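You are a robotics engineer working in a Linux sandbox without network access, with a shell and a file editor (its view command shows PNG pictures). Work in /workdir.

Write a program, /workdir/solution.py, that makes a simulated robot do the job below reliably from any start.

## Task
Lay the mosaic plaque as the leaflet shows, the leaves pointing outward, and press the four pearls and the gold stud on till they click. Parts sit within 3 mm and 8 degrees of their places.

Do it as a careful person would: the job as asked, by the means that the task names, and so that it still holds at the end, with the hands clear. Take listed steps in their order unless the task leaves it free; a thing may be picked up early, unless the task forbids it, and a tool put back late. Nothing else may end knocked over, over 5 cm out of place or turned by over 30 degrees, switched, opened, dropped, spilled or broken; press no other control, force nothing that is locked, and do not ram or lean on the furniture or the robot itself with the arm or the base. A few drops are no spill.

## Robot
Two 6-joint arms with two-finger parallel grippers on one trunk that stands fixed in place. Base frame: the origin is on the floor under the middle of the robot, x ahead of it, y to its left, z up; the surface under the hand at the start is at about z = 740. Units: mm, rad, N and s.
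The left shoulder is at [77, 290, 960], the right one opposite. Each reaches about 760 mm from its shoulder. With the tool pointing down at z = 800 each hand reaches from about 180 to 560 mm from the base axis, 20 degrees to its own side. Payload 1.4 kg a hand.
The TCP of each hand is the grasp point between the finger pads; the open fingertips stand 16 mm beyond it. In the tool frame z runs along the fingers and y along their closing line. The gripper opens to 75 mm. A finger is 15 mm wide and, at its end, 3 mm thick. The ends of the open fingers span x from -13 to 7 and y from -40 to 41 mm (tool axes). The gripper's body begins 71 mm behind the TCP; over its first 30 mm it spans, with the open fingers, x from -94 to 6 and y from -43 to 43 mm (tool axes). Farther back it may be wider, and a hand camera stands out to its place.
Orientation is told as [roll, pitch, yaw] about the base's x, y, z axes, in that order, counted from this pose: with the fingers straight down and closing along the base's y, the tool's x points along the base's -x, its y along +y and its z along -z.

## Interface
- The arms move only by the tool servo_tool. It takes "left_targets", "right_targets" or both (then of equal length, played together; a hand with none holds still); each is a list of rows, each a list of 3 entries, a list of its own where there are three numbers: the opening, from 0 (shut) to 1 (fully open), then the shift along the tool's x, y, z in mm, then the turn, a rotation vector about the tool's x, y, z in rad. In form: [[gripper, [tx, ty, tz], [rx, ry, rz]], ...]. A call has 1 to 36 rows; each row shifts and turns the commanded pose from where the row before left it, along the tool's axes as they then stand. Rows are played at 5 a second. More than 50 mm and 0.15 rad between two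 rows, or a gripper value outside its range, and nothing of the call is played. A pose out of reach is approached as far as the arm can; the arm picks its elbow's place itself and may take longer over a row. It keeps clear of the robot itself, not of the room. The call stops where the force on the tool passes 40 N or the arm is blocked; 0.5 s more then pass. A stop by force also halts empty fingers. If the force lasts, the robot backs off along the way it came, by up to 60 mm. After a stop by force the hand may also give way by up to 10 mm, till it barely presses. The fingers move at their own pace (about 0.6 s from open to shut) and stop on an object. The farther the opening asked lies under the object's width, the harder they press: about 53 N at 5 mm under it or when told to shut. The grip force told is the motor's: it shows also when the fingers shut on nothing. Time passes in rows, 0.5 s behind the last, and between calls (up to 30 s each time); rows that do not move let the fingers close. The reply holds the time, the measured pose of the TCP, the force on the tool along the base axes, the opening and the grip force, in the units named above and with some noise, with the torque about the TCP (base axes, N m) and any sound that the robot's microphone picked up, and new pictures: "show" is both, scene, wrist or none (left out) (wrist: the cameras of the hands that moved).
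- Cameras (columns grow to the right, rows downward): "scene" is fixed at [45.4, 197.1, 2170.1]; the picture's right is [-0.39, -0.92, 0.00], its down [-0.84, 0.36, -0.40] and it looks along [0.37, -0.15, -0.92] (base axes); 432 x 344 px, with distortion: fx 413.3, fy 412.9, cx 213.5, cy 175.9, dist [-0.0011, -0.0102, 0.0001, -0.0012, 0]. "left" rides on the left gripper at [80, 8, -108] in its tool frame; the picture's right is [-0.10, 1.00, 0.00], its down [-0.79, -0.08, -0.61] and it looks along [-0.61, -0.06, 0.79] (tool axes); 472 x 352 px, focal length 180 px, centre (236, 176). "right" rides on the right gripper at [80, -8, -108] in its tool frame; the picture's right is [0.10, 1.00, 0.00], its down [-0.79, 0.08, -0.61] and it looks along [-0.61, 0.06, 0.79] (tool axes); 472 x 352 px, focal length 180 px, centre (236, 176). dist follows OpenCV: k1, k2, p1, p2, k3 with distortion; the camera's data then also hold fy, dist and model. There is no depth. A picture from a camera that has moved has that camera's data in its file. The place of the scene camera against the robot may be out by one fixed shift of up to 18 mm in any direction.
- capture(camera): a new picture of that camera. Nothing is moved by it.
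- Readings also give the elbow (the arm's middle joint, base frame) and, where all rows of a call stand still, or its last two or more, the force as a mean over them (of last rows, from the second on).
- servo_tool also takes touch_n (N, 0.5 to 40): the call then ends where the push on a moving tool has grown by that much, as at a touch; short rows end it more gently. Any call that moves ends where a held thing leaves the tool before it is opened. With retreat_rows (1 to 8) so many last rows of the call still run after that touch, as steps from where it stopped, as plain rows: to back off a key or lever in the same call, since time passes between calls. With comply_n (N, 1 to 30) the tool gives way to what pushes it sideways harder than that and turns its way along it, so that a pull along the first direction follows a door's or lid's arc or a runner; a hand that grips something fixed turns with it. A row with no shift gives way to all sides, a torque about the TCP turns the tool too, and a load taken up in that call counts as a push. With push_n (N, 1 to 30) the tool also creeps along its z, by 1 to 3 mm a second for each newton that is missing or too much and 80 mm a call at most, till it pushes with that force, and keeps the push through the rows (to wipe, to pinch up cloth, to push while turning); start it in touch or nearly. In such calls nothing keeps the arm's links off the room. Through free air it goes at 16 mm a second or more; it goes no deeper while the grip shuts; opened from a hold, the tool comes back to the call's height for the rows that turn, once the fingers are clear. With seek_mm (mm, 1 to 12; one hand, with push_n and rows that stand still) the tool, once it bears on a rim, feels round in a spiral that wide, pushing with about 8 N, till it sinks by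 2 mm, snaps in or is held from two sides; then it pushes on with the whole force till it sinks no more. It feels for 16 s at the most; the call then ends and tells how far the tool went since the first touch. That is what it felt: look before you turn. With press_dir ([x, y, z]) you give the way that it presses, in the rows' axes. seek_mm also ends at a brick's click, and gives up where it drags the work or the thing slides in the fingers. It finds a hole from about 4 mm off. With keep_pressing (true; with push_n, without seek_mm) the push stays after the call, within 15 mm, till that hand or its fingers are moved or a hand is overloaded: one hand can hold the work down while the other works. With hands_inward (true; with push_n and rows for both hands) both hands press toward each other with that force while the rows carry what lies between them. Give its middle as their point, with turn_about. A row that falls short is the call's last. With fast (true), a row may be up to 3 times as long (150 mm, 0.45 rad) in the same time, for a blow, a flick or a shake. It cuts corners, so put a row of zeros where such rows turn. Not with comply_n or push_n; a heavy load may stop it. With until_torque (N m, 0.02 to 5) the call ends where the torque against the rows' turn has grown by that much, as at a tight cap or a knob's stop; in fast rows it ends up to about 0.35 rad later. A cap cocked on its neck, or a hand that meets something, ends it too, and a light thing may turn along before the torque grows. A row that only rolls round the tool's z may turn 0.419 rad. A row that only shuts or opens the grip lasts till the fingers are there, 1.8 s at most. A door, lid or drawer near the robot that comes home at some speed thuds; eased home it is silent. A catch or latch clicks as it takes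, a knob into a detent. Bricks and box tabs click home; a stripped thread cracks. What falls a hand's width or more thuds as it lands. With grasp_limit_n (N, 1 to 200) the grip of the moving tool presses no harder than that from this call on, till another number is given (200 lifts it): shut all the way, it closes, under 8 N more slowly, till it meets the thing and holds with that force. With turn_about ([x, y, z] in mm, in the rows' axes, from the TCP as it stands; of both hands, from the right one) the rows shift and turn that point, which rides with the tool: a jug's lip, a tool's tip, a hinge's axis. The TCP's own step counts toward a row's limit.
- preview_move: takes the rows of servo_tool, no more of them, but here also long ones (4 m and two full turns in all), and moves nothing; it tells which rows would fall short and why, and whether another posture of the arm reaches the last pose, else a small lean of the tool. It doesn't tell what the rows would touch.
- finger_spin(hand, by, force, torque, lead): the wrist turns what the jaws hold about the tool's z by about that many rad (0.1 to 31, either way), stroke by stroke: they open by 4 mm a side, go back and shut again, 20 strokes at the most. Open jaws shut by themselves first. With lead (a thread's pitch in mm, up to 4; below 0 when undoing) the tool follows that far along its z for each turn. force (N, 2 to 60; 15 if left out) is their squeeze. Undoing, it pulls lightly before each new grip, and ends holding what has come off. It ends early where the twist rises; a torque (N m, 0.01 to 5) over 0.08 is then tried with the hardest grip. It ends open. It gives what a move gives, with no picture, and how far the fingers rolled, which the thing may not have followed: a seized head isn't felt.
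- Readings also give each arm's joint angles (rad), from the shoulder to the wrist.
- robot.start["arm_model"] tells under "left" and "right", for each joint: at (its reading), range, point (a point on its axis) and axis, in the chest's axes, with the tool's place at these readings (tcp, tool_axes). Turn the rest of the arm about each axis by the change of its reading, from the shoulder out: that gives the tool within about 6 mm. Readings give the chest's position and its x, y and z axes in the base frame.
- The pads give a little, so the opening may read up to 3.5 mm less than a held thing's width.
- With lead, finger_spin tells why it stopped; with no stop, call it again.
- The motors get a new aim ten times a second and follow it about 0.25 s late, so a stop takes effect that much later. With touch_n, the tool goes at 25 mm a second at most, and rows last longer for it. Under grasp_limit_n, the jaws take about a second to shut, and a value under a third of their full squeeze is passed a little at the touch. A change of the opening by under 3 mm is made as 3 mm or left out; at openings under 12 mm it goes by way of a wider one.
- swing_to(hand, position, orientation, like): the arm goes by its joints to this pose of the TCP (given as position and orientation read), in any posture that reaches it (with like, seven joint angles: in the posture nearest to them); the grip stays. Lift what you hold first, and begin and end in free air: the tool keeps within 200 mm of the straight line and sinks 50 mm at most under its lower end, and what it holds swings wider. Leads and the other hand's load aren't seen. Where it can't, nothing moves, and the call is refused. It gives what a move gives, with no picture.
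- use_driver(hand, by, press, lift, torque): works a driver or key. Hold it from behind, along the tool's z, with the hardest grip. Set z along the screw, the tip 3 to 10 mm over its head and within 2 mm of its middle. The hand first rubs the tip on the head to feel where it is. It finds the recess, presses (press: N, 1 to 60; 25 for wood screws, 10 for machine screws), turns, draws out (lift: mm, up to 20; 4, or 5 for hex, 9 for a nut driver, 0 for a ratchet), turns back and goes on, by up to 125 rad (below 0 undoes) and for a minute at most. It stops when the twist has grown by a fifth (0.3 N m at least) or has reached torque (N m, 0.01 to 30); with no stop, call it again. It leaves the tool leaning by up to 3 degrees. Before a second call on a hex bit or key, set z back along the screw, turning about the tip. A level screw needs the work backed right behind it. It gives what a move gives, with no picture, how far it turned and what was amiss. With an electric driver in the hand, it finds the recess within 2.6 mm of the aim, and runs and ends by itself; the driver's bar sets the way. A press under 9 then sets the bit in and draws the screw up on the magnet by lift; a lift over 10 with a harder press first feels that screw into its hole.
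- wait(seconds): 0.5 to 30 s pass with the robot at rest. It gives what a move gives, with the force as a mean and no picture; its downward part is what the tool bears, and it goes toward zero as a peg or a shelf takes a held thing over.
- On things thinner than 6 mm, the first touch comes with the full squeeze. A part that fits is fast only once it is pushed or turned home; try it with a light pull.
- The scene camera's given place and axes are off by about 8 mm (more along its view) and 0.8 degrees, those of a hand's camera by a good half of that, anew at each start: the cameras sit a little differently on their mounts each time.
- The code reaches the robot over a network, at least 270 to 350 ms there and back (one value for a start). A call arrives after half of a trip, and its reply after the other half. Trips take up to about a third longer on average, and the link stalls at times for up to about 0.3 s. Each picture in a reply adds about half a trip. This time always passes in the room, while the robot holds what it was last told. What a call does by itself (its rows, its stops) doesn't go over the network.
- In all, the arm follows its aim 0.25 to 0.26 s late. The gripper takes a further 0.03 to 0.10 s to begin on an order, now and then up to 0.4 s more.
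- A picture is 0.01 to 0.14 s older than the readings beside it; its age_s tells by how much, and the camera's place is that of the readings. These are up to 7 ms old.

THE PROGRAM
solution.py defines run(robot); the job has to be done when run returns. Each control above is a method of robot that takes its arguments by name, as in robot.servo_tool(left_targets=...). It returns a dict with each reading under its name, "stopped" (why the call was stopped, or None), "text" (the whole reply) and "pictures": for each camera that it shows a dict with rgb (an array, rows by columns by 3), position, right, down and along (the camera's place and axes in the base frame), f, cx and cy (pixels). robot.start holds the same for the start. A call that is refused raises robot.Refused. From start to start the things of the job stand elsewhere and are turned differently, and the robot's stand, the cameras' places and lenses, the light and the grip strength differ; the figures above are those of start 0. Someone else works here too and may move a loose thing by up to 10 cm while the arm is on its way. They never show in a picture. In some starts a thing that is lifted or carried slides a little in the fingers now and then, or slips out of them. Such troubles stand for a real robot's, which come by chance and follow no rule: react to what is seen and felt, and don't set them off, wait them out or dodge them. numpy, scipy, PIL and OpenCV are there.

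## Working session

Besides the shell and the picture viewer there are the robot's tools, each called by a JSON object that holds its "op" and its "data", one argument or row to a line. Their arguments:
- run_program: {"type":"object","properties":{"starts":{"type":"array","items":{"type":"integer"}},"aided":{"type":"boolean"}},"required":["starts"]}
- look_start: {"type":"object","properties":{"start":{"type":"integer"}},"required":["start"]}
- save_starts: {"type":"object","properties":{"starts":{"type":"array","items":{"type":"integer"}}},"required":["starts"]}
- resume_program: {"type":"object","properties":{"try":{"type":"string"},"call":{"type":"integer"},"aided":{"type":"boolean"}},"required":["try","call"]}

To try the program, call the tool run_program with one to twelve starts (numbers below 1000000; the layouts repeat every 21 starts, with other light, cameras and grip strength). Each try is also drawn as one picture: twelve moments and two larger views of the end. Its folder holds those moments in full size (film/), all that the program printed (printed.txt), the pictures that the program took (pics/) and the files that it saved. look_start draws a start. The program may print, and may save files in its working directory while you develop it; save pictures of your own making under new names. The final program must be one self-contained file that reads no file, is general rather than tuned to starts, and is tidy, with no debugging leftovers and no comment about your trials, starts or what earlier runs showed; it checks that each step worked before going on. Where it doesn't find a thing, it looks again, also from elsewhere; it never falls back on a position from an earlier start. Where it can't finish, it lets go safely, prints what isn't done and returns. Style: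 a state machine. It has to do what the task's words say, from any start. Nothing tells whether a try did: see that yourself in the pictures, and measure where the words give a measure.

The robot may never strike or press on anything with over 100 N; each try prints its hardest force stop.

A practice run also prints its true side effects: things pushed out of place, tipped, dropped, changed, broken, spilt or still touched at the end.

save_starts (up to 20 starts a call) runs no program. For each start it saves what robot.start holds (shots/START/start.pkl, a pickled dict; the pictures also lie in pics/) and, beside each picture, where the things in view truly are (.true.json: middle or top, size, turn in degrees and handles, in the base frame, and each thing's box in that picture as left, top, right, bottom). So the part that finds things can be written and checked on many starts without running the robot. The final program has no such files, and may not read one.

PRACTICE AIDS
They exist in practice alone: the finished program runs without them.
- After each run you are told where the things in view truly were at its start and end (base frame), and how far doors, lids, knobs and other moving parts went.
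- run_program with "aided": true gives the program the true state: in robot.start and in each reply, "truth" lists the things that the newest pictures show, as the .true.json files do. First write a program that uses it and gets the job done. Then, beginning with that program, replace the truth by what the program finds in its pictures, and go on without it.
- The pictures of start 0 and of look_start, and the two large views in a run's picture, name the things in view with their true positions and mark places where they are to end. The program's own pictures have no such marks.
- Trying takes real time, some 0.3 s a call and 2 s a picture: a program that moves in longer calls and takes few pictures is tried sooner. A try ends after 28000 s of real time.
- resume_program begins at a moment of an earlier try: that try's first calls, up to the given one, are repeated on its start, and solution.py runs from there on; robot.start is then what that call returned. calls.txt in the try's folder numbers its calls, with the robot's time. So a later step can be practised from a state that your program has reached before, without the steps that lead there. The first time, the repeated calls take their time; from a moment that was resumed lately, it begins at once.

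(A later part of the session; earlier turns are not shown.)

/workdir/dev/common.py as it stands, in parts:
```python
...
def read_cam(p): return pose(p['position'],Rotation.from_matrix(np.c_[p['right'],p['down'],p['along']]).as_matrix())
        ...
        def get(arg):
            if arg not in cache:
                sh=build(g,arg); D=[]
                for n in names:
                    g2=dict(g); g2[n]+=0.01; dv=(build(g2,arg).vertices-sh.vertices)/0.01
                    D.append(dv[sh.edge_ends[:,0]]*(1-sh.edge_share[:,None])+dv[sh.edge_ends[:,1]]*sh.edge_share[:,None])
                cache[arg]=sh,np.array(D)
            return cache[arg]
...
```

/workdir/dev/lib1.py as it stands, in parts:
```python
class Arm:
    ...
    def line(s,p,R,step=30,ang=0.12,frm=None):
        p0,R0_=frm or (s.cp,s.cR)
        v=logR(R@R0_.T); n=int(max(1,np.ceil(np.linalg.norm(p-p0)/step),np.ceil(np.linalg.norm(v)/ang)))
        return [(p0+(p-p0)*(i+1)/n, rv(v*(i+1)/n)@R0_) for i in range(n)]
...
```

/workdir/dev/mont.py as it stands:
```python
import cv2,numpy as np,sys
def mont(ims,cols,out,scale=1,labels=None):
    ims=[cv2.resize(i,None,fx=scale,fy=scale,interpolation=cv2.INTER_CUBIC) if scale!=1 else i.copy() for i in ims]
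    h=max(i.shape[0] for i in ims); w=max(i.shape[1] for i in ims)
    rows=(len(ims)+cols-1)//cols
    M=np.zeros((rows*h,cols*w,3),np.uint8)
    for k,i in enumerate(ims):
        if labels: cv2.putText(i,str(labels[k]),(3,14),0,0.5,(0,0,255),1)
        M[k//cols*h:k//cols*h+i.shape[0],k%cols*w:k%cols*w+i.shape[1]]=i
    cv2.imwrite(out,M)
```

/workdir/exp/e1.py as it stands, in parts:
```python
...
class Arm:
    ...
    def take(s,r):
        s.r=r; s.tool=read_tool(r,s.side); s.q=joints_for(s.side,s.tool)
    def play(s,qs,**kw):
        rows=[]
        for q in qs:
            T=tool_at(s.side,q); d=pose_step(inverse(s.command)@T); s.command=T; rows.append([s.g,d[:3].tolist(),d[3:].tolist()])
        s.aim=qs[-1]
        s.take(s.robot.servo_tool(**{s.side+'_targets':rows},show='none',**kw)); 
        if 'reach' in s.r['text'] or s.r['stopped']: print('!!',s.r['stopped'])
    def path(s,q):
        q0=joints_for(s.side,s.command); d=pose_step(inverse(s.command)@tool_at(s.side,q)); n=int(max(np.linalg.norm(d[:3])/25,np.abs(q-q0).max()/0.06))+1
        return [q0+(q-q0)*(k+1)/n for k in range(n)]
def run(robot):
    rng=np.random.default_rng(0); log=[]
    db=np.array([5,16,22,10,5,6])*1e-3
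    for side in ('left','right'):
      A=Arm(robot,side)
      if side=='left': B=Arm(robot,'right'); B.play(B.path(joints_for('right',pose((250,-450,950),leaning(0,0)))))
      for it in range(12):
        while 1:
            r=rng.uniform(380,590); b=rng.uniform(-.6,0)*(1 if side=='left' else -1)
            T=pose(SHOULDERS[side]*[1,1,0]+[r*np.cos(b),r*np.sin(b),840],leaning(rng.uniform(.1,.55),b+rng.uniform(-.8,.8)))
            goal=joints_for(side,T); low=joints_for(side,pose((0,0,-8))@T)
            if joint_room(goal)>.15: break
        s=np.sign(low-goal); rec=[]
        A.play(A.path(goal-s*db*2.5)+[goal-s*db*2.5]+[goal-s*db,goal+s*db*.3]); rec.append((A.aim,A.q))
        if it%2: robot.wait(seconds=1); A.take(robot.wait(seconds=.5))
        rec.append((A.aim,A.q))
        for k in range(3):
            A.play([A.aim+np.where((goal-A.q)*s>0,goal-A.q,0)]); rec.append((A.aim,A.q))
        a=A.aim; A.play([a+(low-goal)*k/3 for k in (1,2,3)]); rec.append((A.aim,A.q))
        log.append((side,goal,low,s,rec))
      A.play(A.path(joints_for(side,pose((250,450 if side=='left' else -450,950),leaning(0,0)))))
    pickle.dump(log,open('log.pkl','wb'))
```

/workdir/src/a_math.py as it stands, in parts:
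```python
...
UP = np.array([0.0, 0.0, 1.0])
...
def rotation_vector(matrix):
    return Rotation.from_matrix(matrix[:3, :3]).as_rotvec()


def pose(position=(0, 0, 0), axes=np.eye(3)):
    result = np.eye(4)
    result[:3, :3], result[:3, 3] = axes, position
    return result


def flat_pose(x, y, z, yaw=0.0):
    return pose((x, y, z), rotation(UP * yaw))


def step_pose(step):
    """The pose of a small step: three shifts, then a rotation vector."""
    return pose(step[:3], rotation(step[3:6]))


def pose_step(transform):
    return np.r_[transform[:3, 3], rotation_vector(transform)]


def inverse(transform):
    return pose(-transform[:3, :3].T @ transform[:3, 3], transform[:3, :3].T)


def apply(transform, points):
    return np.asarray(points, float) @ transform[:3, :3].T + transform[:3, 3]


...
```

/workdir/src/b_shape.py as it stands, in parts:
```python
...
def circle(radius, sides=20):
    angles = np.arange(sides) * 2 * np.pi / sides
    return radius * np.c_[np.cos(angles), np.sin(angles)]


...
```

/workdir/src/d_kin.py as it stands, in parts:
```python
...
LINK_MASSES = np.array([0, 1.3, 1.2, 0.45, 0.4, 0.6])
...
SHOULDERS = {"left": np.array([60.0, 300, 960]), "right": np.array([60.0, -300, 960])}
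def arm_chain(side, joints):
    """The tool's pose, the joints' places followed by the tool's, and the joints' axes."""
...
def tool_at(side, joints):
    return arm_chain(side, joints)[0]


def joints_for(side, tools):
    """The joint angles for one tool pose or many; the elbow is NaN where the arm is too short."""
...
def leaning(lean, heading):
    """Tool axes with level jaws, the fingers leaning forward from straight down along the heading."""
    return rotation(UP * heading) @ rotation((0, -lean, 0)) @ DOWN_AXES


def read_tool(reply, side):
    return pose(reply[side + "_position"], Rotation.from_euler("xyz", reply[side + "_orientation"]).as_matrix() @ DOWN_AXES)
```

```bash
cd /workdir && cat > dev/plot.py <<'E'
import cv2,numpy as np
COL=[(200,0,0),(0,150,0),(0,0,220),(180,0,180),(0,160,200),(120,120,0),(0,0,0),(128,128,128)]
def plot(series,w=400,h=300,title='',xl=None,yl=None,dots=True):
    im=np.full((h,w,3),255,np.uint8); X=np.concatenate([np.asarray(s[0],float) for s in series]); Y=np.concatenate([np.asarray(s[1],float) for s in series])
    xl=xl or (X.min(),X.max()); yl=yl or (Y.min(),Y.max())
    f=lambda x,y:np.c_[30+(np.asarray(x)-xl[0])/(xl[1]-xl[0]+1e-9)*(w-40),h-20-(np.asarray(y)-yl[0])/(yl[1]-yl[0]+1e-9)*(h-40)].astype(np.int32)
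    for lim,ax in((xl,0),(yl,1)):
        st=10**np.floor(np.log10((lim[1]-lim[0])/2+1e-9)); st*=2 if (lim[1]-lim[0])/st>10 else 1
        for t in np.arange(np.ceil(lim[0]/st),lim[1]/st+1e-6)*st:
            p=f([t,t],yl) if ax==0 else f(xl,[t,t]); cv2.line(im,tuple(p[0]),tuple(p[1]),(150,)*3 if abs(t)<1e-9 else (225,)*3,1); cv2.putText(im,'%g'%round(t,6),(p[0][0]-8,h-5) if ax==0 else (0,p[0][1]+3),0,.33,(0,0,0))
    for k,s in enumerate(series):
        p=f(s[0],s[1])
        if len(s)<3: cv2.polylines(im,[p],False,COL[k%8],1,cv2.LINE_AA)
        if dots:
            for a in p: cv2.circle(im,tuple(a),2,COL[k%8],-1)
    cv2.putText(im,title,(35,13),0,.42,(0,0,0)); return im
E
cat > dev/t10.py <<'E'
from common import *
from plot import plot
db=np.array([5,16,22,10,5,6]); ims=[]
for side,goal,rec in pickle.load(open(sys.argv[1],'rb')):
    a=np.array([r[0] for r in rec]); e=np.array([r[1] for r in rec])
    ims.append(plot([(np.arange(len(a)),e[:,j]-a*db[j]) for j in range(6)],520,380,side+str(goal),yl=(-40,40)))
mont(ims,3,'v/a.png')
E
python3 dev/t10.py runs/009_start3/log.pkl
```

```text
/workdir/dev/plot.py:6: RuntimeWarning: invalid value encountered in cast
  f=lambda x,y:np.c_[30+(np.asarray(x)-xl[0])/(xl[1]-xl[0]+1e-9)*(w-40),h-20-(np.asarray(y)-yl[0])/(yl[1]-yl[0]+1e-9)*(h-40)].astype(np.int32)
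```

View /workdir/v/a.png

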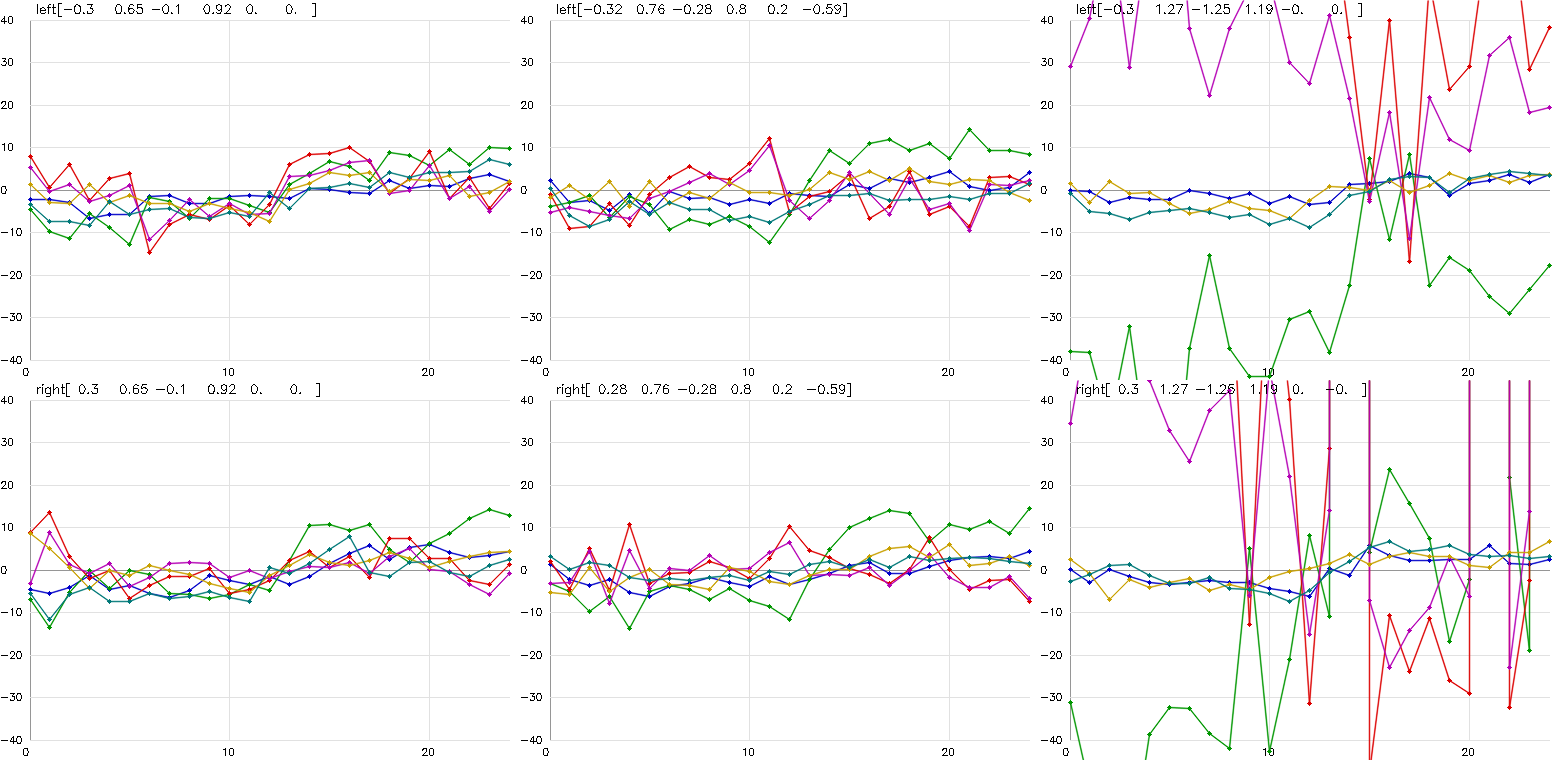

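```bash
cd /workdir && cat > dev/t10.py <<'E'
from common import *
exec(open('src/d_kin.py').read())
sg={'left':np.array([-1,1,1,1,1,-1]),'right':np.array([1,1,1,1,-1,1])}
for run in('006_start0','006_start4','006_start15','007_start3'):
    S,L=pickle.load(open(f'runs/{run}/log.pkl','rb'))
    for side in sg:
        rs=[x[-1] for x in L]; E=[];M=[];M2=[]
        for r in rs:
            q=(np.array(r[side+'_joint angles'])[[0,1,3,4,5,6]]-[0,0,np.pi/2,0,np.pi/2,0])*sg[side]; T=read_tool(r,side)
            E.append(pose_step(inverse(T)@tool_at(side,q)))
            if side in r['pictures']: C=read_cam(r['pictures'][side]); M.append(pose_step(inverse(T)@C)); M2.append(pose_step(inverse(tool_at(side,q))@C))
        k=[1,1,1,1e3,1e3,1e3]
        print(run,side,'fk-pose',np.mean(E,0)*k,np.std(E,0)*k,'mount sd',np.std(M,0)*k,np.std(M2,0)*k)
    if run=='006_start0':
        for r in [x[-1] for x in L[:8]]: print(r['right_position'],r['right_orientation'],r['right_joint angles'])
E
python3 dev/t10.py
```

```text
006_start0 left fk-pose [ 0.09  0.08 -0.06 -0.18  0.39 -0.03] [0.27 0.22 0.24 0.97 1.06 0.82] mount sd [0.23 0.32 0.2  1.05 0.76 0.59] [0.32 0.36 0.26 1.15 0.94 0.88]
006_start0 right fk-pose [ 0.1   0.06 -0.02 -0.15 -0.04 -0.38] [0.29 0.29 0.22 0.87 0.86 1.1 ] mount sd [0.26 0.15 0.13 0.67 1.04 0.59] [0.37 0.22 0.23 0.94 0.97 0.95]
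[299.4, -400.4, 950.9] [-0.002, 0.005, 0.0] [-0.339, 0.119, 0.0, 1.815, 1.211, 1.574, -0.339]
[299.5, -400.4, 951.0] [-0.002, 0.005, 0.0] [-0.339, 0.119, 0.0, 1.815, 1.211, 1.574, -0.339]
[299.7, -400.5, 951.0] [-0.002, 0.003, 0.0] [-0.339, 0.119, 0.0, 1.815, 1.211, 1.574, -0.339]
[300.0, -400.4, 951.2] [-0.002, 0.003, 0.0] [-0.339, 0.119, 0.0, 1.815, 1.211, 1.574, -0.339]
[300.0, -400.4, 951.2] [-0.002, 0.003, 0.0] [-0.339, 0.119, 0.0, 1.815, 1.211, 1.574, -0.339]
[300.1, -400.4, 951.3] [-0.002, 0.003, 0.0] [-0.339, 0.119, 0.0, 1.813, 1.211, 1.574, -0.339]
[300.2, -400.4, 951.3] [-0.002, 0.003, 0.0] [-0.339, 0.119, 0.0, 1.813, 1.211, 1.574, -0.339]
[300.3, -400.4, 951.3] [-0.002, 0.003, 0.0] [-0.339, 0.119, 0.0, 1.813, 1.211, 1.574, -0.339]
006_start4 left fk-pose [-0.04 -0.01 -0.02  0.15 -0.23 -0.02] [0.23 0.31 0.21 0.95 0.8  0.74] mount sd [0.44 0.32 0.26 0.65 0.84 0.65] [0.39 0.26 0.32 0.8  0.98 0.84]
006_start4 right fk-pose [ 0.09  0.03 -0.01  0.03 -0.08  0.02] [0.3  0.27 0.21 1.   0.94 0.73] mount sd [0.26 0.26 0.22 0.84 0.76 0.56] [0.31 0.29 0.28 0.98 0.86 0.86]
006_start15 left fk-pose [ 0.14  0.15  0.01 -0.26  0.17  0.04] [0.23 0.26 0.16 0.98 0.82 1.15] mount sd [0.32 0.37 0.21 1.49 0.9  1.04] [0.35 0.38 0.23 1.84 1.05 1.48]
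006_start15 right fk-pose [-0.    0.07 -0.07 -0.19 -0.06 -0.01] [0.29 0.25 0.28 1.07 0.9  0.93] mount sd [0.23 0.3  0.19 1.38 1.04 0.67] [0.25 0.36 0.27 1.42 1.3  0.98]
007_start3 left fk-pose [ 0.22 -0.04 -0.09  0.76  0.28 -1.28] [0.21 0.18 0.11 0.55 0.94 0.97] mount sd [0.09 0.04 0.08 0.57 0.48 0.27] [0.13 0.12 0.05 0.54 0.99 0.45]
007_start3 right fk-pose [-0.17 -0.17 -0.04  0.06 -1.52 -0.11] [0.17 0.14 0.14 0.9  1.08 0.27] mount sd [0.14 0.14 0.12 1.07 0.89 0.87] [0.17 0.12 0.12 1.78 0.47 1.01]
```

```bash
cd /workdir && cat > dev/t10.py <<'E'
from common import *
exec(open('src/d_kin.py').read())
np.set_printoptions(precision=1)
db=np.array([5,16,22,-10,5,6])*1e-3
for side,goal,rec in pickle.load(open(sys.argv[1],'rb'))[:2]:
  for a,e,f in rec:
    q=goal+e*1e-3*np.sign(db); T=tool_at(side,q); C=tool_at(side,goal+a*db)
    print('%4.1f'%a,e,'cart',T[:3,3]-C[:3,3],rotation_vector(T@inverse(C))*1e3,f)
E
python3 dev/t10.py runs/009_start3/log.pkl
```

```text
-5.0 [ -27.3  -84.7 -102.   -44.8  -23.8  -33.3] cart [-0.9 -0.7 -0.1] [-0.2 -1.9  1.2] [0.5, -0.6, -0.1]
-4.0 [-22.2 -73.7 -87.5 -40.4 -23.  -31.4] cart [-0.2 -1.8  3.8] [-7.  -6.8  4.4] [0.2, -0.3, 0.6]
-3.0 [-17.9 -59.4 -60.  -28.8 -18.1 -25.5] cart [-1.3 -1.8  3. ] [-6.2 -4.7  3.8] [1.0, 0.2, 0.9]
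-2.0 [-16.7 -37.5 -46.5 -22.7  -8.7 -20.4] cart [-0.4 -2.9  2.8] [-1.6 -4.9  1.8] [-8.7, 3.8, -1.5]
-1.0 [-10.7 -24.9 -19.4 -11.2  -7.8  -8.6] cart [-1.1 -2.7  2.8] [-4.5 -3.9 -3.5] [-10.6, 3.3, -1.5]
 0.0 [ -5.8 -12.8   3.8   1.   -1.4  -5.7] cart [-0.4 -2.8  4. ] [-4.9 -9.  -0.2] [-8.7, 2.5, -0.4]
 1.0 [ 3.4 14.2  7.3 -1.6  1.9  1.4] cart [ 1.7 -2.   4.1] [-4.8 -3.8  2.8] [0.8, -1.7, 1.3]
 1.2 [ 4.7 16.6 18.3  4.9  2.8  2.7] cart [ 0.9 -1.5  2.9] [-4.4 -2.5  3. ] [-9.1, 1.8, 0.3]
 1.4 [ 3.8 15.7 25.1 11.8  1.9  1.8] cart [ 1.4 -2.9  3.7] [-8.3 -8.2  3.1] [0.2, -1.2, 0.8]
 1.6 [ 4.8 23.6 28.2  9.8  4.8  2.8] cart [ 0.4 -2.3  2.4] [-4.2 -1.7  3.4] [4.8, -1.8, 0.4]
 1.8 [ 7.4 26.7 36.  14.7  4.7  5.4] cart [ 0.2 -1.7  1.6] [-5.1 -1.1  3.6] [0.9, -0.6, 0.2]
 2.0 [ 8.8 28.5 35.8 14.3  4.7  5.8] cart [ 1.3 -2.1  3.1] [-7.1 -4.2  4.8] [5.8, -1.7, 0.0]
 3.0 [13.4 42.6 62.7 24.4  7.7 17.4] cart [ 0.  -1.9  2.8] [-7.9 -0.9 -1.1] [4.1, -1.6, 0.9]
 2.5 [10.6 41.2 60.9 28.3 12.7 10.6] cart [-1.6 -0.4 -1.7] [1.2 3.6 2.5] [2.4, -0.8, -1.2]
 2.0 [10.4 35.8 52.4 23.4 11.6 12.4] cart [-2.3  1.1 -3.2] [4.  8.  0.1] [-1.8, 0.9, 0.2]
 1.5 [ 7.6 30.8 41.7 19.6 11.5  9.6] cart [-2.3  1.5 -4.4] [ 7.   9.3 -0.3] [-1.4, 0.1, -1.8]
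 1.0 [ 4.5 21.4 32.1 16.6  8.5  7.5] cart [-2.2  1.1 -4.3] [ 6.1  7.5 -1.7] [-1.0, -0.5, -1.6]
 0.5 [ 1.6 10.3 17.7 12.   6.7  3.6] cart [-0.6  0.6 -2.5] [ 4.6  0.6 -1.1] [9.9, -1.8, -0.6]
 0.0 [ 2.1  8.9 -0.7 -0.8 -0.4  4.1] cart [-0.6  1.2 -3.2] [ 2.7  8.6 -2. ] [-1.5, 0.6, -0.8]
-0.5 [-2.   0.1 -8.3 -5.2  0.  -0. ] cart [-1.5  1.2 -3.7] [ 6.   9.7 -2.2] [-4.2, 1.9, -1.5]
-1.0 [ -4.  -10.2 -13.   -4.3  -2.8  -2. ] cart [-1.6  1.5 -4.4] [ 5.3  7.8 -2.7] [1.2, -0.9, -0.9]
-1.2 [ -5.2  -9.7 -28.3 -14.   -2.6  -3.2] cart [-0.5  1.3 -3.2] [ 6.6  8.  -2.8] [1.5, -0.4, -1.5]
-1.4 [ -4.2 -16.3 -27.9 -13.2  -8.5  -4.1] cart [-0.9  1.4 -3. ] [ 1.6  8.  -1.6] [0.8, -0.5, -0.8]
-1.6 [ -4.4 -15.6 -39.5 -21.1  -8.7  -2.3] cart [-0.3  1.9 -2.8] [ 3.5 10.1 -3.6] [0.1, 0.6, -1.1]
-2.0 [ -8.1 -22.3 -42.6 -19.8  -8.1  -6.1] cart [-0.8  1.7 -4.1] [ 5.9  9.5 -3.7] [-7.2, 2.7, -1.8]
-5.0 [ -22.8  -83.8 -111.1  -55.2  -26.8  -29.7] cart [-0.5  1.1  1.8] [-1.3  0.9  1.2] [-1.9, 1.3, -0.8]
-4.0 [-22.8 -66.9 -96.9 -44.2 -18.9 -30.1] cart [ 1.1 -1.9  4. ] [-4.2 -7.8  3.1] [6.7, -3.2, 2.1]
-3.0 [-17.5 -49.3 -74.5 -35.2 -17.3 -26.6] cart [ 0.7 -2.3  2.9] [-7.  -4.1  4.5] [3.9, -2.1, 1.6]
-2.0 [-14.9 -38.4 -47.2 -25.9  -8.1 -18.9] cart [-0.6 -2.3  3.7] [-2.1 -4.6  2.1] [4.8, -2.7, 1.3]
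-1.0 [ -6.  -17.5 -30.3 -16.8  -8.9  -8.6] cart [ 0.6 -1.5  2.8] [-5.4 -1.9  0.3] [-7.5, 2.0, -1.2]
 0.0 [-5.6 -3.5 -0.9 -2.   1.9 -5.7] cart [-0.5 -2.6  1.8] [-0.9 -3.4  0.3] [-1.0, -0.7, 0.6]
 1.0 [ 4.7  6.7 24.9  9.6  1.8  3. ] cart [-0.  -0.8  3.4] [-5.7 -5.1  1.7] [3.6, -1.3, 1.3]
 1.2 [ 4.  12.3 32.  13.8  5.3  2.6] cart [-0.7 -1.1  1.7] [-3.  -3.3  2.2] [-2.4, 1.0, 0.9]
 1.4 [ 5.2 14.4 33.8 17.9  5.   3.8] cart [ 0.7 -1.6  2.9] [-6.  -8.5  2.1] [0.5, -0.8, 0.3]
 1.6 [ 4.6 19.3 37.6 17.3  9.6  2.4] cart [ 0.1 -1.7  2.3] [-2.2 -6.4  3.8] [7.3, -2.9, 0.3]
 1.8 [ 6.7 20.2 45.9 22.7  8.3  4.7] cart [-0.  -1.5  2.3] [-4.5 -7.2  3.4] [2.3, -1.3, 1.1]
 2.0 [ 6.8 19.7 56.2 30.5  9.4  4.4] cart [-0.1 -1.9  2.5] [ -5.9 -10.9   3.9] [-0.4, -0.4, 0.0]
 3.0 [14.3 42.3 60.6 27.5 13.6 13. ] cart [ 1.8 -1.3  3.8] [-5.2 -8.4  3.8] [-0.3, 0.3, 2.2]
 2.5 [11.2 42.3 53.4 18.3 12.7 11.7] cart [-1.5 -0.2 -0.7] [1.6 6.5 1.9] [-2.6, 1.3, -1.0]
 2.0 [ 8.5 41.4 43.6 17.5 14.  10.6] cart [-1.7  0.5 -4.1] [6.9 9.6 0.7] [-4.9, 2.5, -0.9]
 1.5 [ 8.8 30.3 36.7 19.1  9.9  7.7] cart [-0.7  1.2 -3.7] [3.6 4.8 3.1] [2.6, -0.6, -1.5]
 1.0 [ 5.4 27.1 15.4  9.2  9.5  5.2] cart [ 0.8  0.7 -3.2] [5.5 3.5 2.2] [9.7, -3.1, -0.8]
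 0.5 [ 5.1 19.9  7.  -0.8  4.7  0.4] cart [-1.   1.9 -4.5] [ 5.4 12.1  5.6] [-6.8, 2.7, -1.4]
 0.0 [ 1.8  9.3  4.2  2.7  5.  -2.3] cart [-1.1  2.  -5.3] [7.2 8.5 5.4] [-2.0, 1.3, -0.4]
-0.5 [  0.4   2.9 -16.7  -9.7  -0.6  -5.3] cart [-0.   1.8 -3.6] [4.1 8.6 5.7] [-0.7, 0.1, -2.2]
-1.0 [ -0.6  -8.5 -25.8 -13.2  -3.7  -7.5] cart [ 0.4  2.3 -2.5] [2.9 6.  6.2] [10.3, -3.5, 0.1]
-1.2 [ -5.2  -5.  -35.1 -21.5  -3.5  -9.5] cart [-0.8  1.1 -4.5] [ 6.3 13.3  3.8] [-7.9, 3.1, -2.2]
-1.4 [ -7.  -13.  -27.7 -12.7  -4.7  -9.2] cart [-1.2  0.8 -5.2] [5.3 9.7 1.5] [-0.3, 0.6, -1.1]
-1.6 [ -7.5 -16.2 -32.  -14.8  -8.6 -10.4] cart [-1.4  0.6 -5.3] [ 2.8 11.   1.1] [-4.5, 2.5, -2.4]
-2.0 [ -6.  -23.7 -42.7 -17.9 -12.6 -10.4] cart [-0.1  1.7 -4.2] [0.7 7.9 1.7] [11.2, -4.8, -0.7]
```

```bash
cd /workdir && python3 - <<'E'
s=open('exp/e1.py').read()
s=s[:s.index('def run(robot)')]+'''def run(robot):
    log=[]; rng=np.random.default_rng(1)
    arms={s:Arm(robot,s) for s in('left','right')}
    for side,A in arms.items(): A.play(A.path(joints_for(side,pose((280,400 if side=='left' else -400,950),leaning(0,0)))))
    A=arms['left']; side='left'; A.g=0
    for p,lean,head in [((330,60),.3,-1.4),((300,200),.5,-.3)]:
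        T=pose((*p,800),leaning(lean,head)); A.play(A.path(joints_for(side,T)))
        for z in range(790,690,-6):
            A.play(A.path(joints_for(side,pose((*p,z),leaning(lean,head))))+[joints_for(side,pose((*p,z),leaning(lean,head)))]*0)
            r=robot.wait(seconds=.5); A.take(r); log.append((A.aim,A.q,r['left_ft_force'],r['left_moment']))
            if r['left_ft_force'][2]>14: break
        a=A.aim
        for k in range(10):
            A.play(A.path(a+rng.normal(size=6)*[.015,.01,.015,.03,.03,.03])); r=robot.wait(seconds=.5); A.take(r); log.append((A.aim,A.q,r['left_ft_force'],r['left_moment']))
        A.play(A.path(joints_for(side,T)))
    print(r['text'])
    pickle.dump(log,open('log.pkl','wb'))
'''
open('exp/e3.py','w').write(s)
E
cat src/a_math.py src/d_kin.py exp/e3.py > solution.py
```

```text
(no output)
```

{"op": "run_program", "data": {
  "starts": [0]
}}

```text
start 0: the program ran to its end; ended at 138 s after 102 calls; force stops 0; side effects: none; picture: runs/010_start0/film.png
truly, at the start (base frame, mm): plaque base middle [494.0, 46.0, 755.0], turned -89.0 degrees; mosaic lattice middle [595.0, 290.0, 762.0], turned -90.0 degrees; daisy tile middle [419.0, -119.0, 754.0], turned 130.0 degrees; daisy tile middle [461.0, -283.0, 756.0], turned 0.0 degrees; daisy tile middle [704.0, -292.0, 753.0], turned 47.0 degrees; daisy tile middle [593.0, -151.0, 756.0], turned -7.0 degrees; leaf tile middle [286.0, -273.0, 748.0], turned 44.0 degrees; leaf tile middle [527.0, -349.0, 756.0], turned -92.0 degrees; leaf tile middle [593.0, -283.0, 756.0], turned -85.0 degrees; leaf tile middle [659.0, -217.0, 756.0], turned -95.0 degrees; clover tile middle [461.0, -217.0, 756.0], turned -84.0 degrees; clover tile middle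 [403.0, -364.0, 748.0], turned -62.0 degrees; clover tile middle [693.0, -106.0, 753.0], turned 46.0 degrees; clover tile middle [664.0, -390.0, 755.0], turned 114.0 degrees; pegged tile middle [527.0, -283.0, 760.0], turned -91.0 degrees; corner pearl middle [478.0, 376.0, 755.0], turned 25.0 degrees
truly, at the end (base frame, mm): plaque base middle [494.0, 46.0, 755.0], turned -89.0 degrees; mosaic lattice middle [595.0, 290.0, 762.0], turned -90.0 degrees; daisy tile middle [419.0, -119.0, 754.0], turned 130.0 degrees; daisy tile middle [461.0, -283.0, 756.0], turned 0.0 degrees; daisy tile middle [704.0, -292.0, 753.0], turned 47.0 degrees; daisy tile middle [593.0, -151.0, 756.0], turned -7.0 degrees; leaf tile middle [286.0, -273.0, 748.0], turned 44.0 degrees; leaf tile middle [527.0, -349.0, 756.0], turned -92.0 degrees; leaf tile middle [593.0, -283.0, 756.0], turned -85.0 degrees; leaf tile middle [659.0, -217.0, 756.0], turned -95.0 degrees; clover tile middle [461.0, -217.0, 756.0], turned -84.0 degrees; clover tile middle [403.0, -364.0, 748.0], turned -62.0 degrees; clover tile middle [693.0, -106.0, 753.0], turned 46.0 degrees; clover tile middle [664.0, -390.0, 755.0], turned 114.0 degrees; pegged tile middle [527.0, -283.0, 760.0], turned -91.0 degrees; corner pearl middle [478.0, 376.0, 755.0], turned 25.0 degrees
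!! None
!! None
!! None
!! None
!! None
!! None
!! None
!! None
!! None
!! None
!! None
!! None
!! None
!! None
!! None
!! None
!! None
!! None
!! None
t: 134.9
left_position: [313.7, 192.8, 803.0]
left_orientation: [0.017, -0.515, -0.393]
left_ft_force: [1.7, -0.3, -0.7]
left_mean force: [1.37, -0.2, -0.41]
left_moment: [0.0, -0.02, -0.02]
left_finger_gap: 0.0
left_finger_force: 40.7
left_joint angles: [0.414, 0.037, 0.0, 2.628, -0.037, 1.599, 0.019]
left_elbow: [86.9, 288.0, 1224.0]
right_position: [279.9, -402.2, 948.3]
right_orientation: [-0.002, 0.005, 0.0]
right_ft_force: [0.9, -0.5, -0.5]
right_mean force: [0.15, -0.3, -0.13]
right_moment: [0.03, 0.01, 0.07]
right_finger_gap: 75.0
right_finger_force: 0.0
right_joint angles: [-0.368, 0.054, 0.0, 1.899, 1.194, 1.574, -0.368]
right_elbow: [92.0, -312.0, 1224.1]
chest position: [0.1, -0.0, 960.1]
chest axes: [[1.0, 0.0, 0.0], [0.0, 1.0, 0.0], [0.0, 0.0, 1.0]]
```

```bash
cd /workdir && cat > dev/t10.py <<'E'
from common import *
exec(open('src/d_kin.py').read())
np.set_printoptions(precision=2)
X=[]
for aim,q,f,m in pickle.load(open(sys.argv[1],'rb')):
    T,P,A=arm_chain('left',q); tau=np.cross(A,P[-1]-P[:-1])@f/1000+A@m
    print(tool_at('left',aim)[:3,3].round(0),T[:3,3].round(1),f,((aim-q)*1e3).round(0),tau); X.append(np.r_[aim-q,tau])
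X=np.array(X[:27]); print([(X[:,j]@X[:,6+j]/(X[:,j]@X[:,j])).round(1) for j in range(6)])
E
python3 dev/t10.py runs/010_start0/log.pkl | cut -c1-150
```

```text
[330.  60. 790.] [330.2  60.2 790.9] [0.5, -0.8, 0.9] [ 1.  3. -0. -1. -6.  5.] [-0.07 -0.42 -0.52 -0.2  -0.03 -0.02]
[330.  60. 784.] [330.1  59.7 784.3] [0.0, -0.5, 0.8] [ 3.  1.  0.  1. -5.  5.] [-0.13 -0.3  -0.27 -0.06 -0.04 -0.01]
[330.  60. 778.] [330.   59.9 778.1] [0.0, -0.2, 1.5] [ 2.  0.  1. -0. -4.  3.] [-0.04 -0.5  -0.33 -0.03  0.02 -0.01]
[330.  60. 772.] [330.2  59.5 772.9] [0.3, -0.5, 0.8] [ 2.  3. -0.  1. -4.  5.] [-0.05 -0.35 -0.37 -0.13 -0.01 -0.  ]
[330.  60. 766.] [329.5  60.1 766.4] [0.8, 0.3, 0.5] [ 2.  2. -2. -0. -4.  4.] [ 0.28 -0.18 -0.21 -0.04  0.1   0.01]
[330.  60. 760.] [330.3  59.5 761.3] [-0.3, -0.6, 1.3] [ 3.  3.  2. -3. -5.  5.] [-0.24 -0.47 -0.33 -0.07 -0.1  -0.  ]
[330.  60. 754.] [330.8  59.5 756.2] [0.3, 0.1, 0.4] [ 1.  6.  1. -3. -4.  2.] [ 0.12 -0.14 -0.12 -0.02  0.06 -0.01]
[330.  60. 748.] [330.2  60.6 752.3] [-0.9, 0.7, 3.8] [ -0.  14.  -2. -10.  -4.   2.] [-0.02 -1.16 -0.35  0.09  0.05 -0.01]
[330.  60. 742.] [330.2  60.5 752.2] [-2.3, 1.8, 8.9] [  0.  31.   1. -29.  -4.   2.] [-0.08 -2.5  -0.57  0.43 -0.03 -0.04]
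[330.  60. 736.] [330.   60.3 752.1] [-3.6, 2.9, 12.8] [  1.  49.   3. -49.  -4.   3.] [-0.13 -3.51 -0.63  0.72 -0.07 -0.06]
[330.  60. 730.] [330.   60.3 752. ] [-4.8, 4.9, 16.7] [  1.  67.   4. -68.  -4.   3.] [ 0.04 -4.45 -0.51  1.1   0.01 -0.01]
[339.  61. 727.] [331.5  60.9 752.1] [-5.8, 3.7, 21.5] [   4.   71.   18. -116.   20.   15.] [-0.41 -6.02 -1.38  1.09 -0.26 -0.18]
[324.  62. 727.] [329.4  59.6 752. ] [-4.4, 4.1, 19.5] [ -5.  70.  16. -68.  -1.  16.] [ 0.06 -5.46 -1.29  0.97 -0.07 -0.16]
[326.  58. 731.] [329.3  59.  752.3] [-3.2, 5.0, 16.7] [ -7.  55.  19. -79.  -2.  -1.] [ 0.51 -4.71 -0.99  0.88  0.16 -0.01]
[335.  60. 731.] [330.5  59.9 752.5] [-2.6, 3.9, 17.0] [  -4.   56.   24. -102.   22.   26.] [ 0.44 -4.88 -1.38  0.75  0.05 -0.12]
[327.  44. 737.] [328.9  58.3 752.6] [-1.2, 4.6, 13.6] [ -19.   43.   16. -100.  -27.    1.] [ 0.94 -3.81 -0.94  0.7   0.34 -0.03]
[333.  78. 734.] [332.2  62.  752.2] [-5.0, 0.5, 10.9] [ 10.  43.  25. -41.  50.  10.] [-1.07 -2.97 -0.45  0.7  -0.55 -0.18]
[324.  52. 735.] [329.3  59.2 752.2] [-1.1, 5.2, 14.3] [-21.  48.  10. -67.  -5.  -5.] [ 1.07 -4.07 -1.06  0.63  0.3   0.04]
[331.  58. 733.] [330.2  59.6 751.8] [-4.9, 4.5, 15.1] [-11.  53.   9. -69.  19.   3.] [-0.03 -3.93 -0.26  1.12 -0.18 -0.1 ]
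[335.  64. 727.] [331.5  60.9 752.1] [-4.6, 4.5, 19.5] [ -5.  72.  15. -94.  36.  12.] [ 0.03 -5.48 -1.21  0.97 -0.21 -0.08]
[326.  61. 731.] [330.1  60.  751.9] [-1.1, 0.9, 15.8] [ -8.  53.  20. -68.   5.   6.] [-0.01 -5.11 -2.49 -0.03 -0.16 -0.06]
[300. 200. 790.] [304.5 194.7 801.9] [1.3, -1.8, 0.7] [  8.  31.  43. -74.  12. -28.] [-0.31 -0.13 -0.63 -0.15 -0.17 -0.02]
[300. 200. 784.] [304.6 194.7 801.9] [1.2, -0.9, 1.3] [   8.   59.   52. -111.   12.  -28.] [-0.12 -0.17 -0.55 -0.06 -0.07  0.02]
[300. 200. 778.] [304.6 194.8 801.9] [1.7, -1.0, 2.0] [   8.   90.   59. -149.   12.  -28.] [-0.07 -0.43 -0.94 -0.24 -0.02  0.01]
[300. 200. 772.] [304.6 194.8 801.9] [2.3, -1.9, 1.0] [   9.  121.   66. -187.   11.  -27.] [-0.24 -0.29 -1.05 -0.34 -0.16 -0.02]
[300. 200. 766.] [304.6 194.8 801.9] [1.7, 0.0, 2.0] [   9.  153.   72. -225.   11.  -27.] [ 0.15 -0.38 -0.78 -0.15  0.08  0.05]
[300. 200. 760.] [304.6 194.8 802. ] [2.2, -1.4, 1.5] [   9.  187.   75. -261.   10.  -27.] [-0.16 -0.42 -1.1  -0.36 -0.1   0.03]
[300. 200. 754.] [304.6 194.8 802. ] [2.1, -0.9, 1.3] [   9.  221.   80. -299.   10.  -27.] [ 0.   -0.3  -0.9  -0.25  0.    0.01]
[300. 200. 748.] [304.6 194.8 802. ] [1.9, -1.3, 1.4] [   9.  256.   83. -337.   10.  -27.] [-0.15 -0.33 -0.92 -0.26 -0.08  0.02]
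[300. 200. 742.] [304.6 194.9 802. ] [1.3, -1.3, 2.0] [   8.  291.   85. -375.   11.  -27.] [-0.18 -0.41 -0.85 -0.2  -0.16 -0.05]
[300. 200. 736.] [304.6 194.9 802. ] [2.1, -0.3, 1.3] [   8.  327.   87. -412.   11.  -27.] [ 0.13 -0.27 -0.81 -0.2   0.08  0.05]
[300. 200. 730.] [304.6 194.9 802. ] [1.6, -0.8, 1.2] [   8.  363.   88. -449.   11.  -27.] [-0.01 -0.18 -0.64 -0.1   0.01 -0.  ]
[300. 200. 724.] [304.6 194.9 802. ] [1.5, -0.6, 1.6] [   8.  400.   88. -486.   11.  -27.] [ 0.   -0.3  -0.72 -0.15 -0.03 -0.  ]
[300. 200. 718.] [304.6 194.9 802. ] [-0.3, -0.5, 2.0] [   9.  437.   87. -522.    9.  -25.] [-0.16 -0.11 -0.08  0.24 -0.09  0.  ]
[300. 200. 712.] [304.6 194.9 802. ] [2.2, -0.7, 1.1] [   9.  474.   85. -557.    9.  -25.] [ 0.01 -0.29 -0.89 -0.27  0.01  0.06]
[300. 200. 706.] [304.6 194.9 802. ] [2.3, -0.6, 1.6] [   7.  511.   82. -591.   12.  -26.] [ 0.08 -0.4  -1.01 -0.3   0.02  0.01]
[300. 200. 700.] [304.6 194.9 802. ] [1.4, -1.6, 1.8] [   7.  549.   78. -625.   12.  -26.] [-0.24 -0.46 -0.96 -0.29 -0.17 -0.05]
[300. 200. 694.] [304.6 194.9 802.1] [1.9, -0.7, 1.2] [   7.  586.   74. -658.   12.  -26.] [-0.01 -0.26 -0.78 -0.2  -0.02  0.03]
[313. 195. 697.] [311.2 191.6 803.1] [-2.4, 1.4, 3.6] [  10.  578.   64. -662.   15.  -32.] [-0.04 -0.02  0.73  0.8  -0.16  0.07]
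[310. 203. 694.] [311.5 198.5 801.2] [-1.3, -0.2, 0.8] [  11.  572.   64. -642.    9.  -24.] [-0.22 -0.02  0.28  0.2  -0.13  0.01]
[288. 198. 690.] [296.7 195.7 800.1] [1.5, -0.2, 0.7] [   2.  594.   81. -670.   -3.  -32.] [-0.04 -0.08 -0.46 -0.07 -0.14  0.09]
[291. 193. 694.] [296.2 191.8 801.8] [1.0, -1.3, 0.0] [   2.  597.   75. -672.   -2.  -29.] [-0.17 -0.17 -0.55 -0.27 -0.1  -0.06]
[305. 205. 693.] [308.8 200.9 801. ] [1.0, -0.2, 0.8] [  10.  579.   74. -659.    0.  -17.] [ 0.06 -0.3  -0.55 -0.23  0.01 -0.02]
[304. 204. 694.] [310.6 201.9 802.1] [2.1, -0.7, 0.7] [   5.  580.   78. -659.    4.  -50.] [-0.14 -0.17 -0.75 -0.21 -0.14  0.13]
[306. 194. 695.] [309.6 193.3 801. ] [-1.0, 0.8, -0.2] [   2.  564.   68. -638.   -0.  -23.] [0.12 0.28 0.6  0.33 0.09 0.  ]
[285. 199. 690.] [305.6 194.1 800.9] [2.1, -1.6, -0.5] [  -0.  582.   98. -644.   -4.  -70.] [-0.15 -0.03 -0.71 -0.31 -0.1  -0.05]
[306. 205. 695.] [317.  199.9 803.2] [-0.7, 0.3, 1.1] [  10.  563.   85. -636.    2.  -53.] [ 0.05 -0.16  0.06  0.09 -0.   -0.05]
[300. 195. 694.] [313.7 192.8 803. ] [1.7, -0.3, -0.7] [   1.  564.   85. -628.   -4.  -61.] [ 0.09 -0.1  -0.55 -0.35  0.06  0.04]
[np.float64(-38.6), np.float64(-27.6), np.float64(-20.0), np.float64(-1.9), np.float64(-8.7), np.float64(-2.3)]
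```

```bash
cd /workdir && cat > dev/t11.py <<'E'
from common import *
exec(open('src/d_kin.py').read())
D=pickle.load(open('dev/cal.pkl','rb'))
sg={'left':np.array([-1,1,1,1,1,-1]),'right':np.array([1,1,1,1,-1,1])}
def torques(side,q):
    T,P,A=arm_chain(side,q); mid=(P[:-1]+P[1:])/2; mid[5]=apply(T,[-40,0,-95.])
    return np.array([-9.81e-3*np.cross(LINK_MASSES[j:]@(mid[j:]-P[j]),UP)@A[j] for j in range(6)])
def fit(run,src,use):
    am,rec=D[run]
    M={s:step_pose(np.mean([pose_step(inverse(r['tool'])@r['read']) for r in rec if r['side']==s],0)) for s in sg}
    for r in rec:
        s=r['side']; qs=dict(j=(r['q']-[0,0,np.pi/2,0,np.pi/2,0])*sg[s],t=joints_for(s,r['tool']),c=joints_for(s,r['read']@inverse(M[s])))
        r['qq']=np.mean([qs[k] for k in src],0); r['tau']=torques(s,r['qq'])
        w,U=np.linalg.eigh(np.linalg.inv(np.linalg.inv(r['info']+1e-6*np.eye(6))+np.diag([.1,.1,.1,5e-4,5e-4,5e-4])**2)); r['W']=(U*np.sqrt(w.clip(0))).T
    blocks={'off':[.05]*6,'flex':[1e-9,.003,.003,.02,.02,.02],'play':[1e-9,1e-9,1e-9,.01,.01,.01],'mount':[4]*3+[.008]*3,'root':[20]*3+[.03]*3,'gain':[.02]*6}
    sig=np.concatenate([blocks[u] for u in use]*2+[[.4,.4,3,.007,.4,.4,.3,.007]]); n=6*len(use)
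    def res(x,raw=False):
        x=x*sig; out=[]
        for r in rec:
            s=r['side']; a=x[:n] if s=='left' else x[n:2*n]; P=dict(zip(use,a.reshape(-1,6))); z=np.zeros(6)
            dq=P['off']+P.get('flex',z)*r['tau']+P.get('play',z)*np.tanh(r['tau']/.03)+P.get('gain',z)*(r['qq']-[0,.7,0,1,0,0])
            root=pose(SHOULDERS[s]); cam=root@step_pose(P['root'])@inverse(root)@tool_at(s,r['qq']+dq)@M[s]@step_pose(P['mount'])
            o=x[2*n:2*n+4] if r['obj']=='base' else x[2*n+4:]
            e=pose_step(inverse(cam@r['rel'])@r['P']@flat_pose(*o)); out.append(e if raw else r['W']@e)
        return np.array(out) if raw else np.r_[np.concatenate(out),x/sig]
    s=least_squares(res,np.zeros(len(sig)),method='lm',max_nfev=6*len(sig)); e=res(s.x,True); x=s.x*sig
    print(run,src,use[3:],'cost %.0f'%s.cost,e[:,:3].std(0),e[:,3:].std(0)*1e3,'flex',x[18:24]*1e3,x[n+18:n+24]*1e3)
for run in D:
    for src in('j','t','c','jtc'): fit(run,src,['off','mount','root','flex'])
    fit(run,'jtc',['off','mount','root','flex','play']); fit(run,'jtc',['off','mount','root','flex','gain'])
E
time python3 dev/t11.py
```

```text
006_start0 j ['flex'] cost 1364 [0.64 0.52 0.47] [3.29 2.81 2.05] flex [ 0.    0.08  0.03  6.54 11.46  0.35] [ 0.    0.52  2.88 15.44 62.45  0.08]
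006_start0 t ['flex'] cost 772 [0.46 0.41 0.38] [3.3  2.74 1.99] flex [ 0.    0.27 -0.01  8.73 19.31  0.14] [ 0.    0.67  1.76 10.6  49.31  0.01]
006_start0 c ['flex'] cost 760 [0.51 0.39 0.37] [3.04 2.6  1.76] flex [ 0.    0.28  0.3   7.    8.63 -0.04] [ 0.    0.51  1.69 12.42 50.27  0.1 ]
006_start0 jtc ['flex'] cost 847 [0.52 0.42 0.37] [3.17 2.68 1.87] flex [ 0.    0.21  0.11  7.39 13.07  0.03] [ 0.    0.57  2.1  12.81 53.89  0.07]
006_start0 jtc ['flex', 'play'] cost 822 [0.52 0.39 0.37] [3.15 2.64 1.85] flex [ 0.    0.2   0.09  7.55  9.16 -0.01] [ 0.    0.67  2.22 13.54 50.04  0.05]
006_start0 jtc ['flex', 'gain'] cost 556 [0.43 0.3  0.28] [2.28 3.2  2.  ] flex [  0.    -2.85  -1.1   25.3  -80.62   0.21] [ 0.    1.63  1.33  8.91 -1.54  0.04]
006_start4 j ['flex'] cost 881 [0.53 0.47 0.33] [3.03 3.96 2.47] flex [ 0.    0.63  2.47  1.17 23.86  0.6 ] [  0.     0.91   0.01   2.66 -14.67  -0.05]
006_start4 t ['flex'] cost 489 [0.45 0.34 0.22] [2.83 3.55 2.07] flex [ 0.    0.72  0.91  3.25 27.85  0.15] [ 0.    0.7  -2.76  8.99 19.7   0.12]
006_start4 c ['flex'] cost 394 [0.41 0.32 0.17] [2.86 3.55 2.01] flex [ 0.    0.64  0.77  4.38 27.35  0.37] [ 0.    0.58 -1.75  7.05 15.83  0.05]
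006_start4 jtc ['flex'] cost 481 [0.44 0.35 0.21] [2.87 3.65 2.11] flex [ 0.    0.66  1.38  2.92 26.3   0.27] [ 0.    0.72 -1.51  6.17  6.78  0.03]
006_start4 jtc ['flex', 'play'] cost 426 [0.4  0.35 0.2 ] [2.86 3.57 1.94] flex [ 0.    0.66  1.36  5.29 20.45  0.35] [ 0.    0.95 -1.66  7.77 -4.24  0.08]
006_start4 jtc ['flex', 'gain'] cost 455 [0.44 0.33 0.19] [2.81 3.61 1.98] flex [  0.     0.25   1.96   5.   -24.66   0.25] [  0.     1.24  -2.05  13.77 -52.45  -0.01]
006_start15 j ['flex'] cost 740 [0.45 0.4  0.35] [2.16 1.97 1.26] flex [ 0.    0.72  0.21  8.45 14.32  0.16] [ 0.    0.52  0.17  8.54 30.59  0.21]
006_start15 t ['flex'] cost 544 [0.41 0.37 0.26] [2.23 1.96 1.45] flex [ 0.    0.76  0.34  9.46 29.2  -0.07] [ 0.    1.11  1.47  6.85 45.56  0.18]
006_start15 c ['flex'] cost 564 [0.41 0.37 0.27] [2.18 1.89 1.19] flex [ 0.    0.61  0.67  9.7  27.41 -0.32] [ 0.    1.14  2.31  7.87 44.59  0.18]
006_start15 jtc ['flex'] cost 510 [0.4  0.36 0.25] [2.13 1.88 1.19] flex [ 0.    0.7   0.4   9.19 23.59 -0.14] [ 0.    0.92  1.25  7.72 39.95  0.16]
006_start15 jtc ['flex', 'play'] cost 452 [0.37 0.34 0.25] [2.09 1.89 1.16] flex [ 0.    0.56  0.42  6.61 19.43 -0.11] [ 0.    0.91  1.43  8.42 37.77  0.16]
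006_start15 jtc ['flex', 'gain'] cost 408 [0.33 0.31 0.25] [2.14 1.88 1.16] flex [  0.    -0.07  -1.45  19.45 -68.79  -0.29] [  0.     0.66   1.23  10.83 -12.32   0.  ]
real	0m54.144s
user	0m54.022s
sys	0m0.044s
```

```bash
cd /workdir
cat > dev/t10.py <<'E'
from common import *
ims=[]
for s in range(20):
    S=pickle.load(open(f'shots/{s}/start.pkl','rb'))
    print(s,S['left_position'],S['right_position'],[np.median(S['pictures'][k]['rgb'][20:120,100:380].reshape(-1,3),0) for k in('left','right')],[np.median(S['pictures'][k]['rgb'][290:330,200:280].reshape(-1,3),0) for k in('left','right')])
    ims.append(cv2.rotate(S['pictures']['left']['rgb'][:,:,::-1].copy(),cv2.ROTATE_180))
mont(ims,5,'v/a.png',0.7)
E
python3 dev/t10.py | sed 's/array//g'
```

```text
0 [300.3, 138.6, 960.7] [250.3, -482.4, 959.5] [([195., 175., 135.]), ([197., 176., 135.])] [([48., 47., 43.]), ([54., 54., 50.])]
1 [258.5, 80.4, 1009.1] [256.3, -469.4, 1008.8] [([174., 154., 114.]), ([166., 145., 108.])] [([38., 37., 35.]), ([51., 48., 44.])]
2 [283.3, 179.1, 1014.2] [270.0, -449.4, 960.4] [([136., 118.,  94.]), ([151., 132., 100.])] [([26., 26., 27.]), ([36., 35., 33.])]
3 [313.7, 237.1, 959.4] [286.9, -425.0, 957.7] [([196., 173., 133.]), ([193., 167., 124.])] [([45., 44., 43.]), ([44., 42., 38.])]
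4 [305.9, 132.3, 960.5] [257.3, -470.5, 959.2] [([190., 166., 126.]), ([160., 140., 106.])] [([42., 41., 38.]), ([43., 42., 41.])]
5 [270.2, 45.6, 962.4] [289.5, -268.5, 962.0] [([170., 147., 112.]), ([199., 172., 135.])] [([43., 41., 39.]), ([40., 38., 37.])]
6 [339.8, 199.0, 960.5] [280.2, -439.0, 981.6] [([205., 179., 140.]), ([170., 148., 113.])] [([40., 39., 38.]), ([46., 44., 42.])]
7 [320.7, 94.7, 961.9] [331.9, -213.0, 961.3] [([139., 120.,  96.]), ([189., 165., 131.])] [([28., 28., 27.]), ([44., 42., 41.])]
8 [306.1, 129.7, 962.1] [274.9, -442.0, 959.7] [([164., 145., 115.]), ([153., 135., 109.])] [([36., 35., 35.]), ([42., 41., 41.])]
9 [258.8, 83.0, 1002.5] [347.4, -190.3, 961.0] [([182., 155., 111.]), ([179., 156., 114.])] [([35., 33., 29.]), ([35., 34., 31.])]
10 [309.8, 129.9, 1001.3] [269.8, -451.5, 959.3] [([167., 152., 118.]), ([154., 140., 110.])] [([28., 28., 28.]), ([33., 33., 32.])]
11 [317.0, 107.8, 960.9] [325.5, -225.2, 959.8] [([205., 177., 140.]), ([170., 152., 121.])] [([44., 42., 40.]), ([47., 46., 44.])]
12 [301.5, 142.8, 960.5] [255.9, -471.2, 958.5] [([179., 152., 108.]), ([167., 143., 105.])] [([40., 37., 33.]), ([48., 46., 41.])]
13 [292.6, 161.5, 986.4] [275.3, -449.4, 1001.9] [([153., 135., 106.]), ([133., 121.,  97.])] [([34., 34., 34.]), ([35., 35., 34.])]
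14 [265.0, 62.6, 1007.8] [347.2, -187.1, 960.9] [([163., 157., 130.]), ([166., 148., 120.])] [([28., 31., 32.]), ([29., 29., 29.])]
15 [271.0, 17.0, 989.9] [218.5, -508.2, 999.0] [([180., 156., 119.]), ([160., 151., 120.])] [([35., 34., 32.]), ([38., 39., 39.])]
16 [311.9, 115.2, 985.7] [258.2, -468.4, 995.8] [([177., 155., 117.]), ([164., 147., 111.])] [([38., 37., 36.]), ([43., 44., 42.])]
17 [292.9, 409.8, 958.2] [325.6, -280.9, 985.1] [([191., 168., 133.]), ([161., 141., 115.])] [([41., 40., 40.]), ([31., 30., 30.])]
18 [323.5, 80.7, 962.1] [356.2, -254.7, 961.7] [([208., 164., 124.]), ([207., 177., 139.])] [([49., 41., 38.]), ([45., 42., 41.])]
19 [310.6, 120.6, 1003.2] [272.8, -451.8, 959.8] [([142., 125.,  96.]), ([174., 149., 117.])] [([31., 30., 29.]), ([52., 50., 47.])]
```

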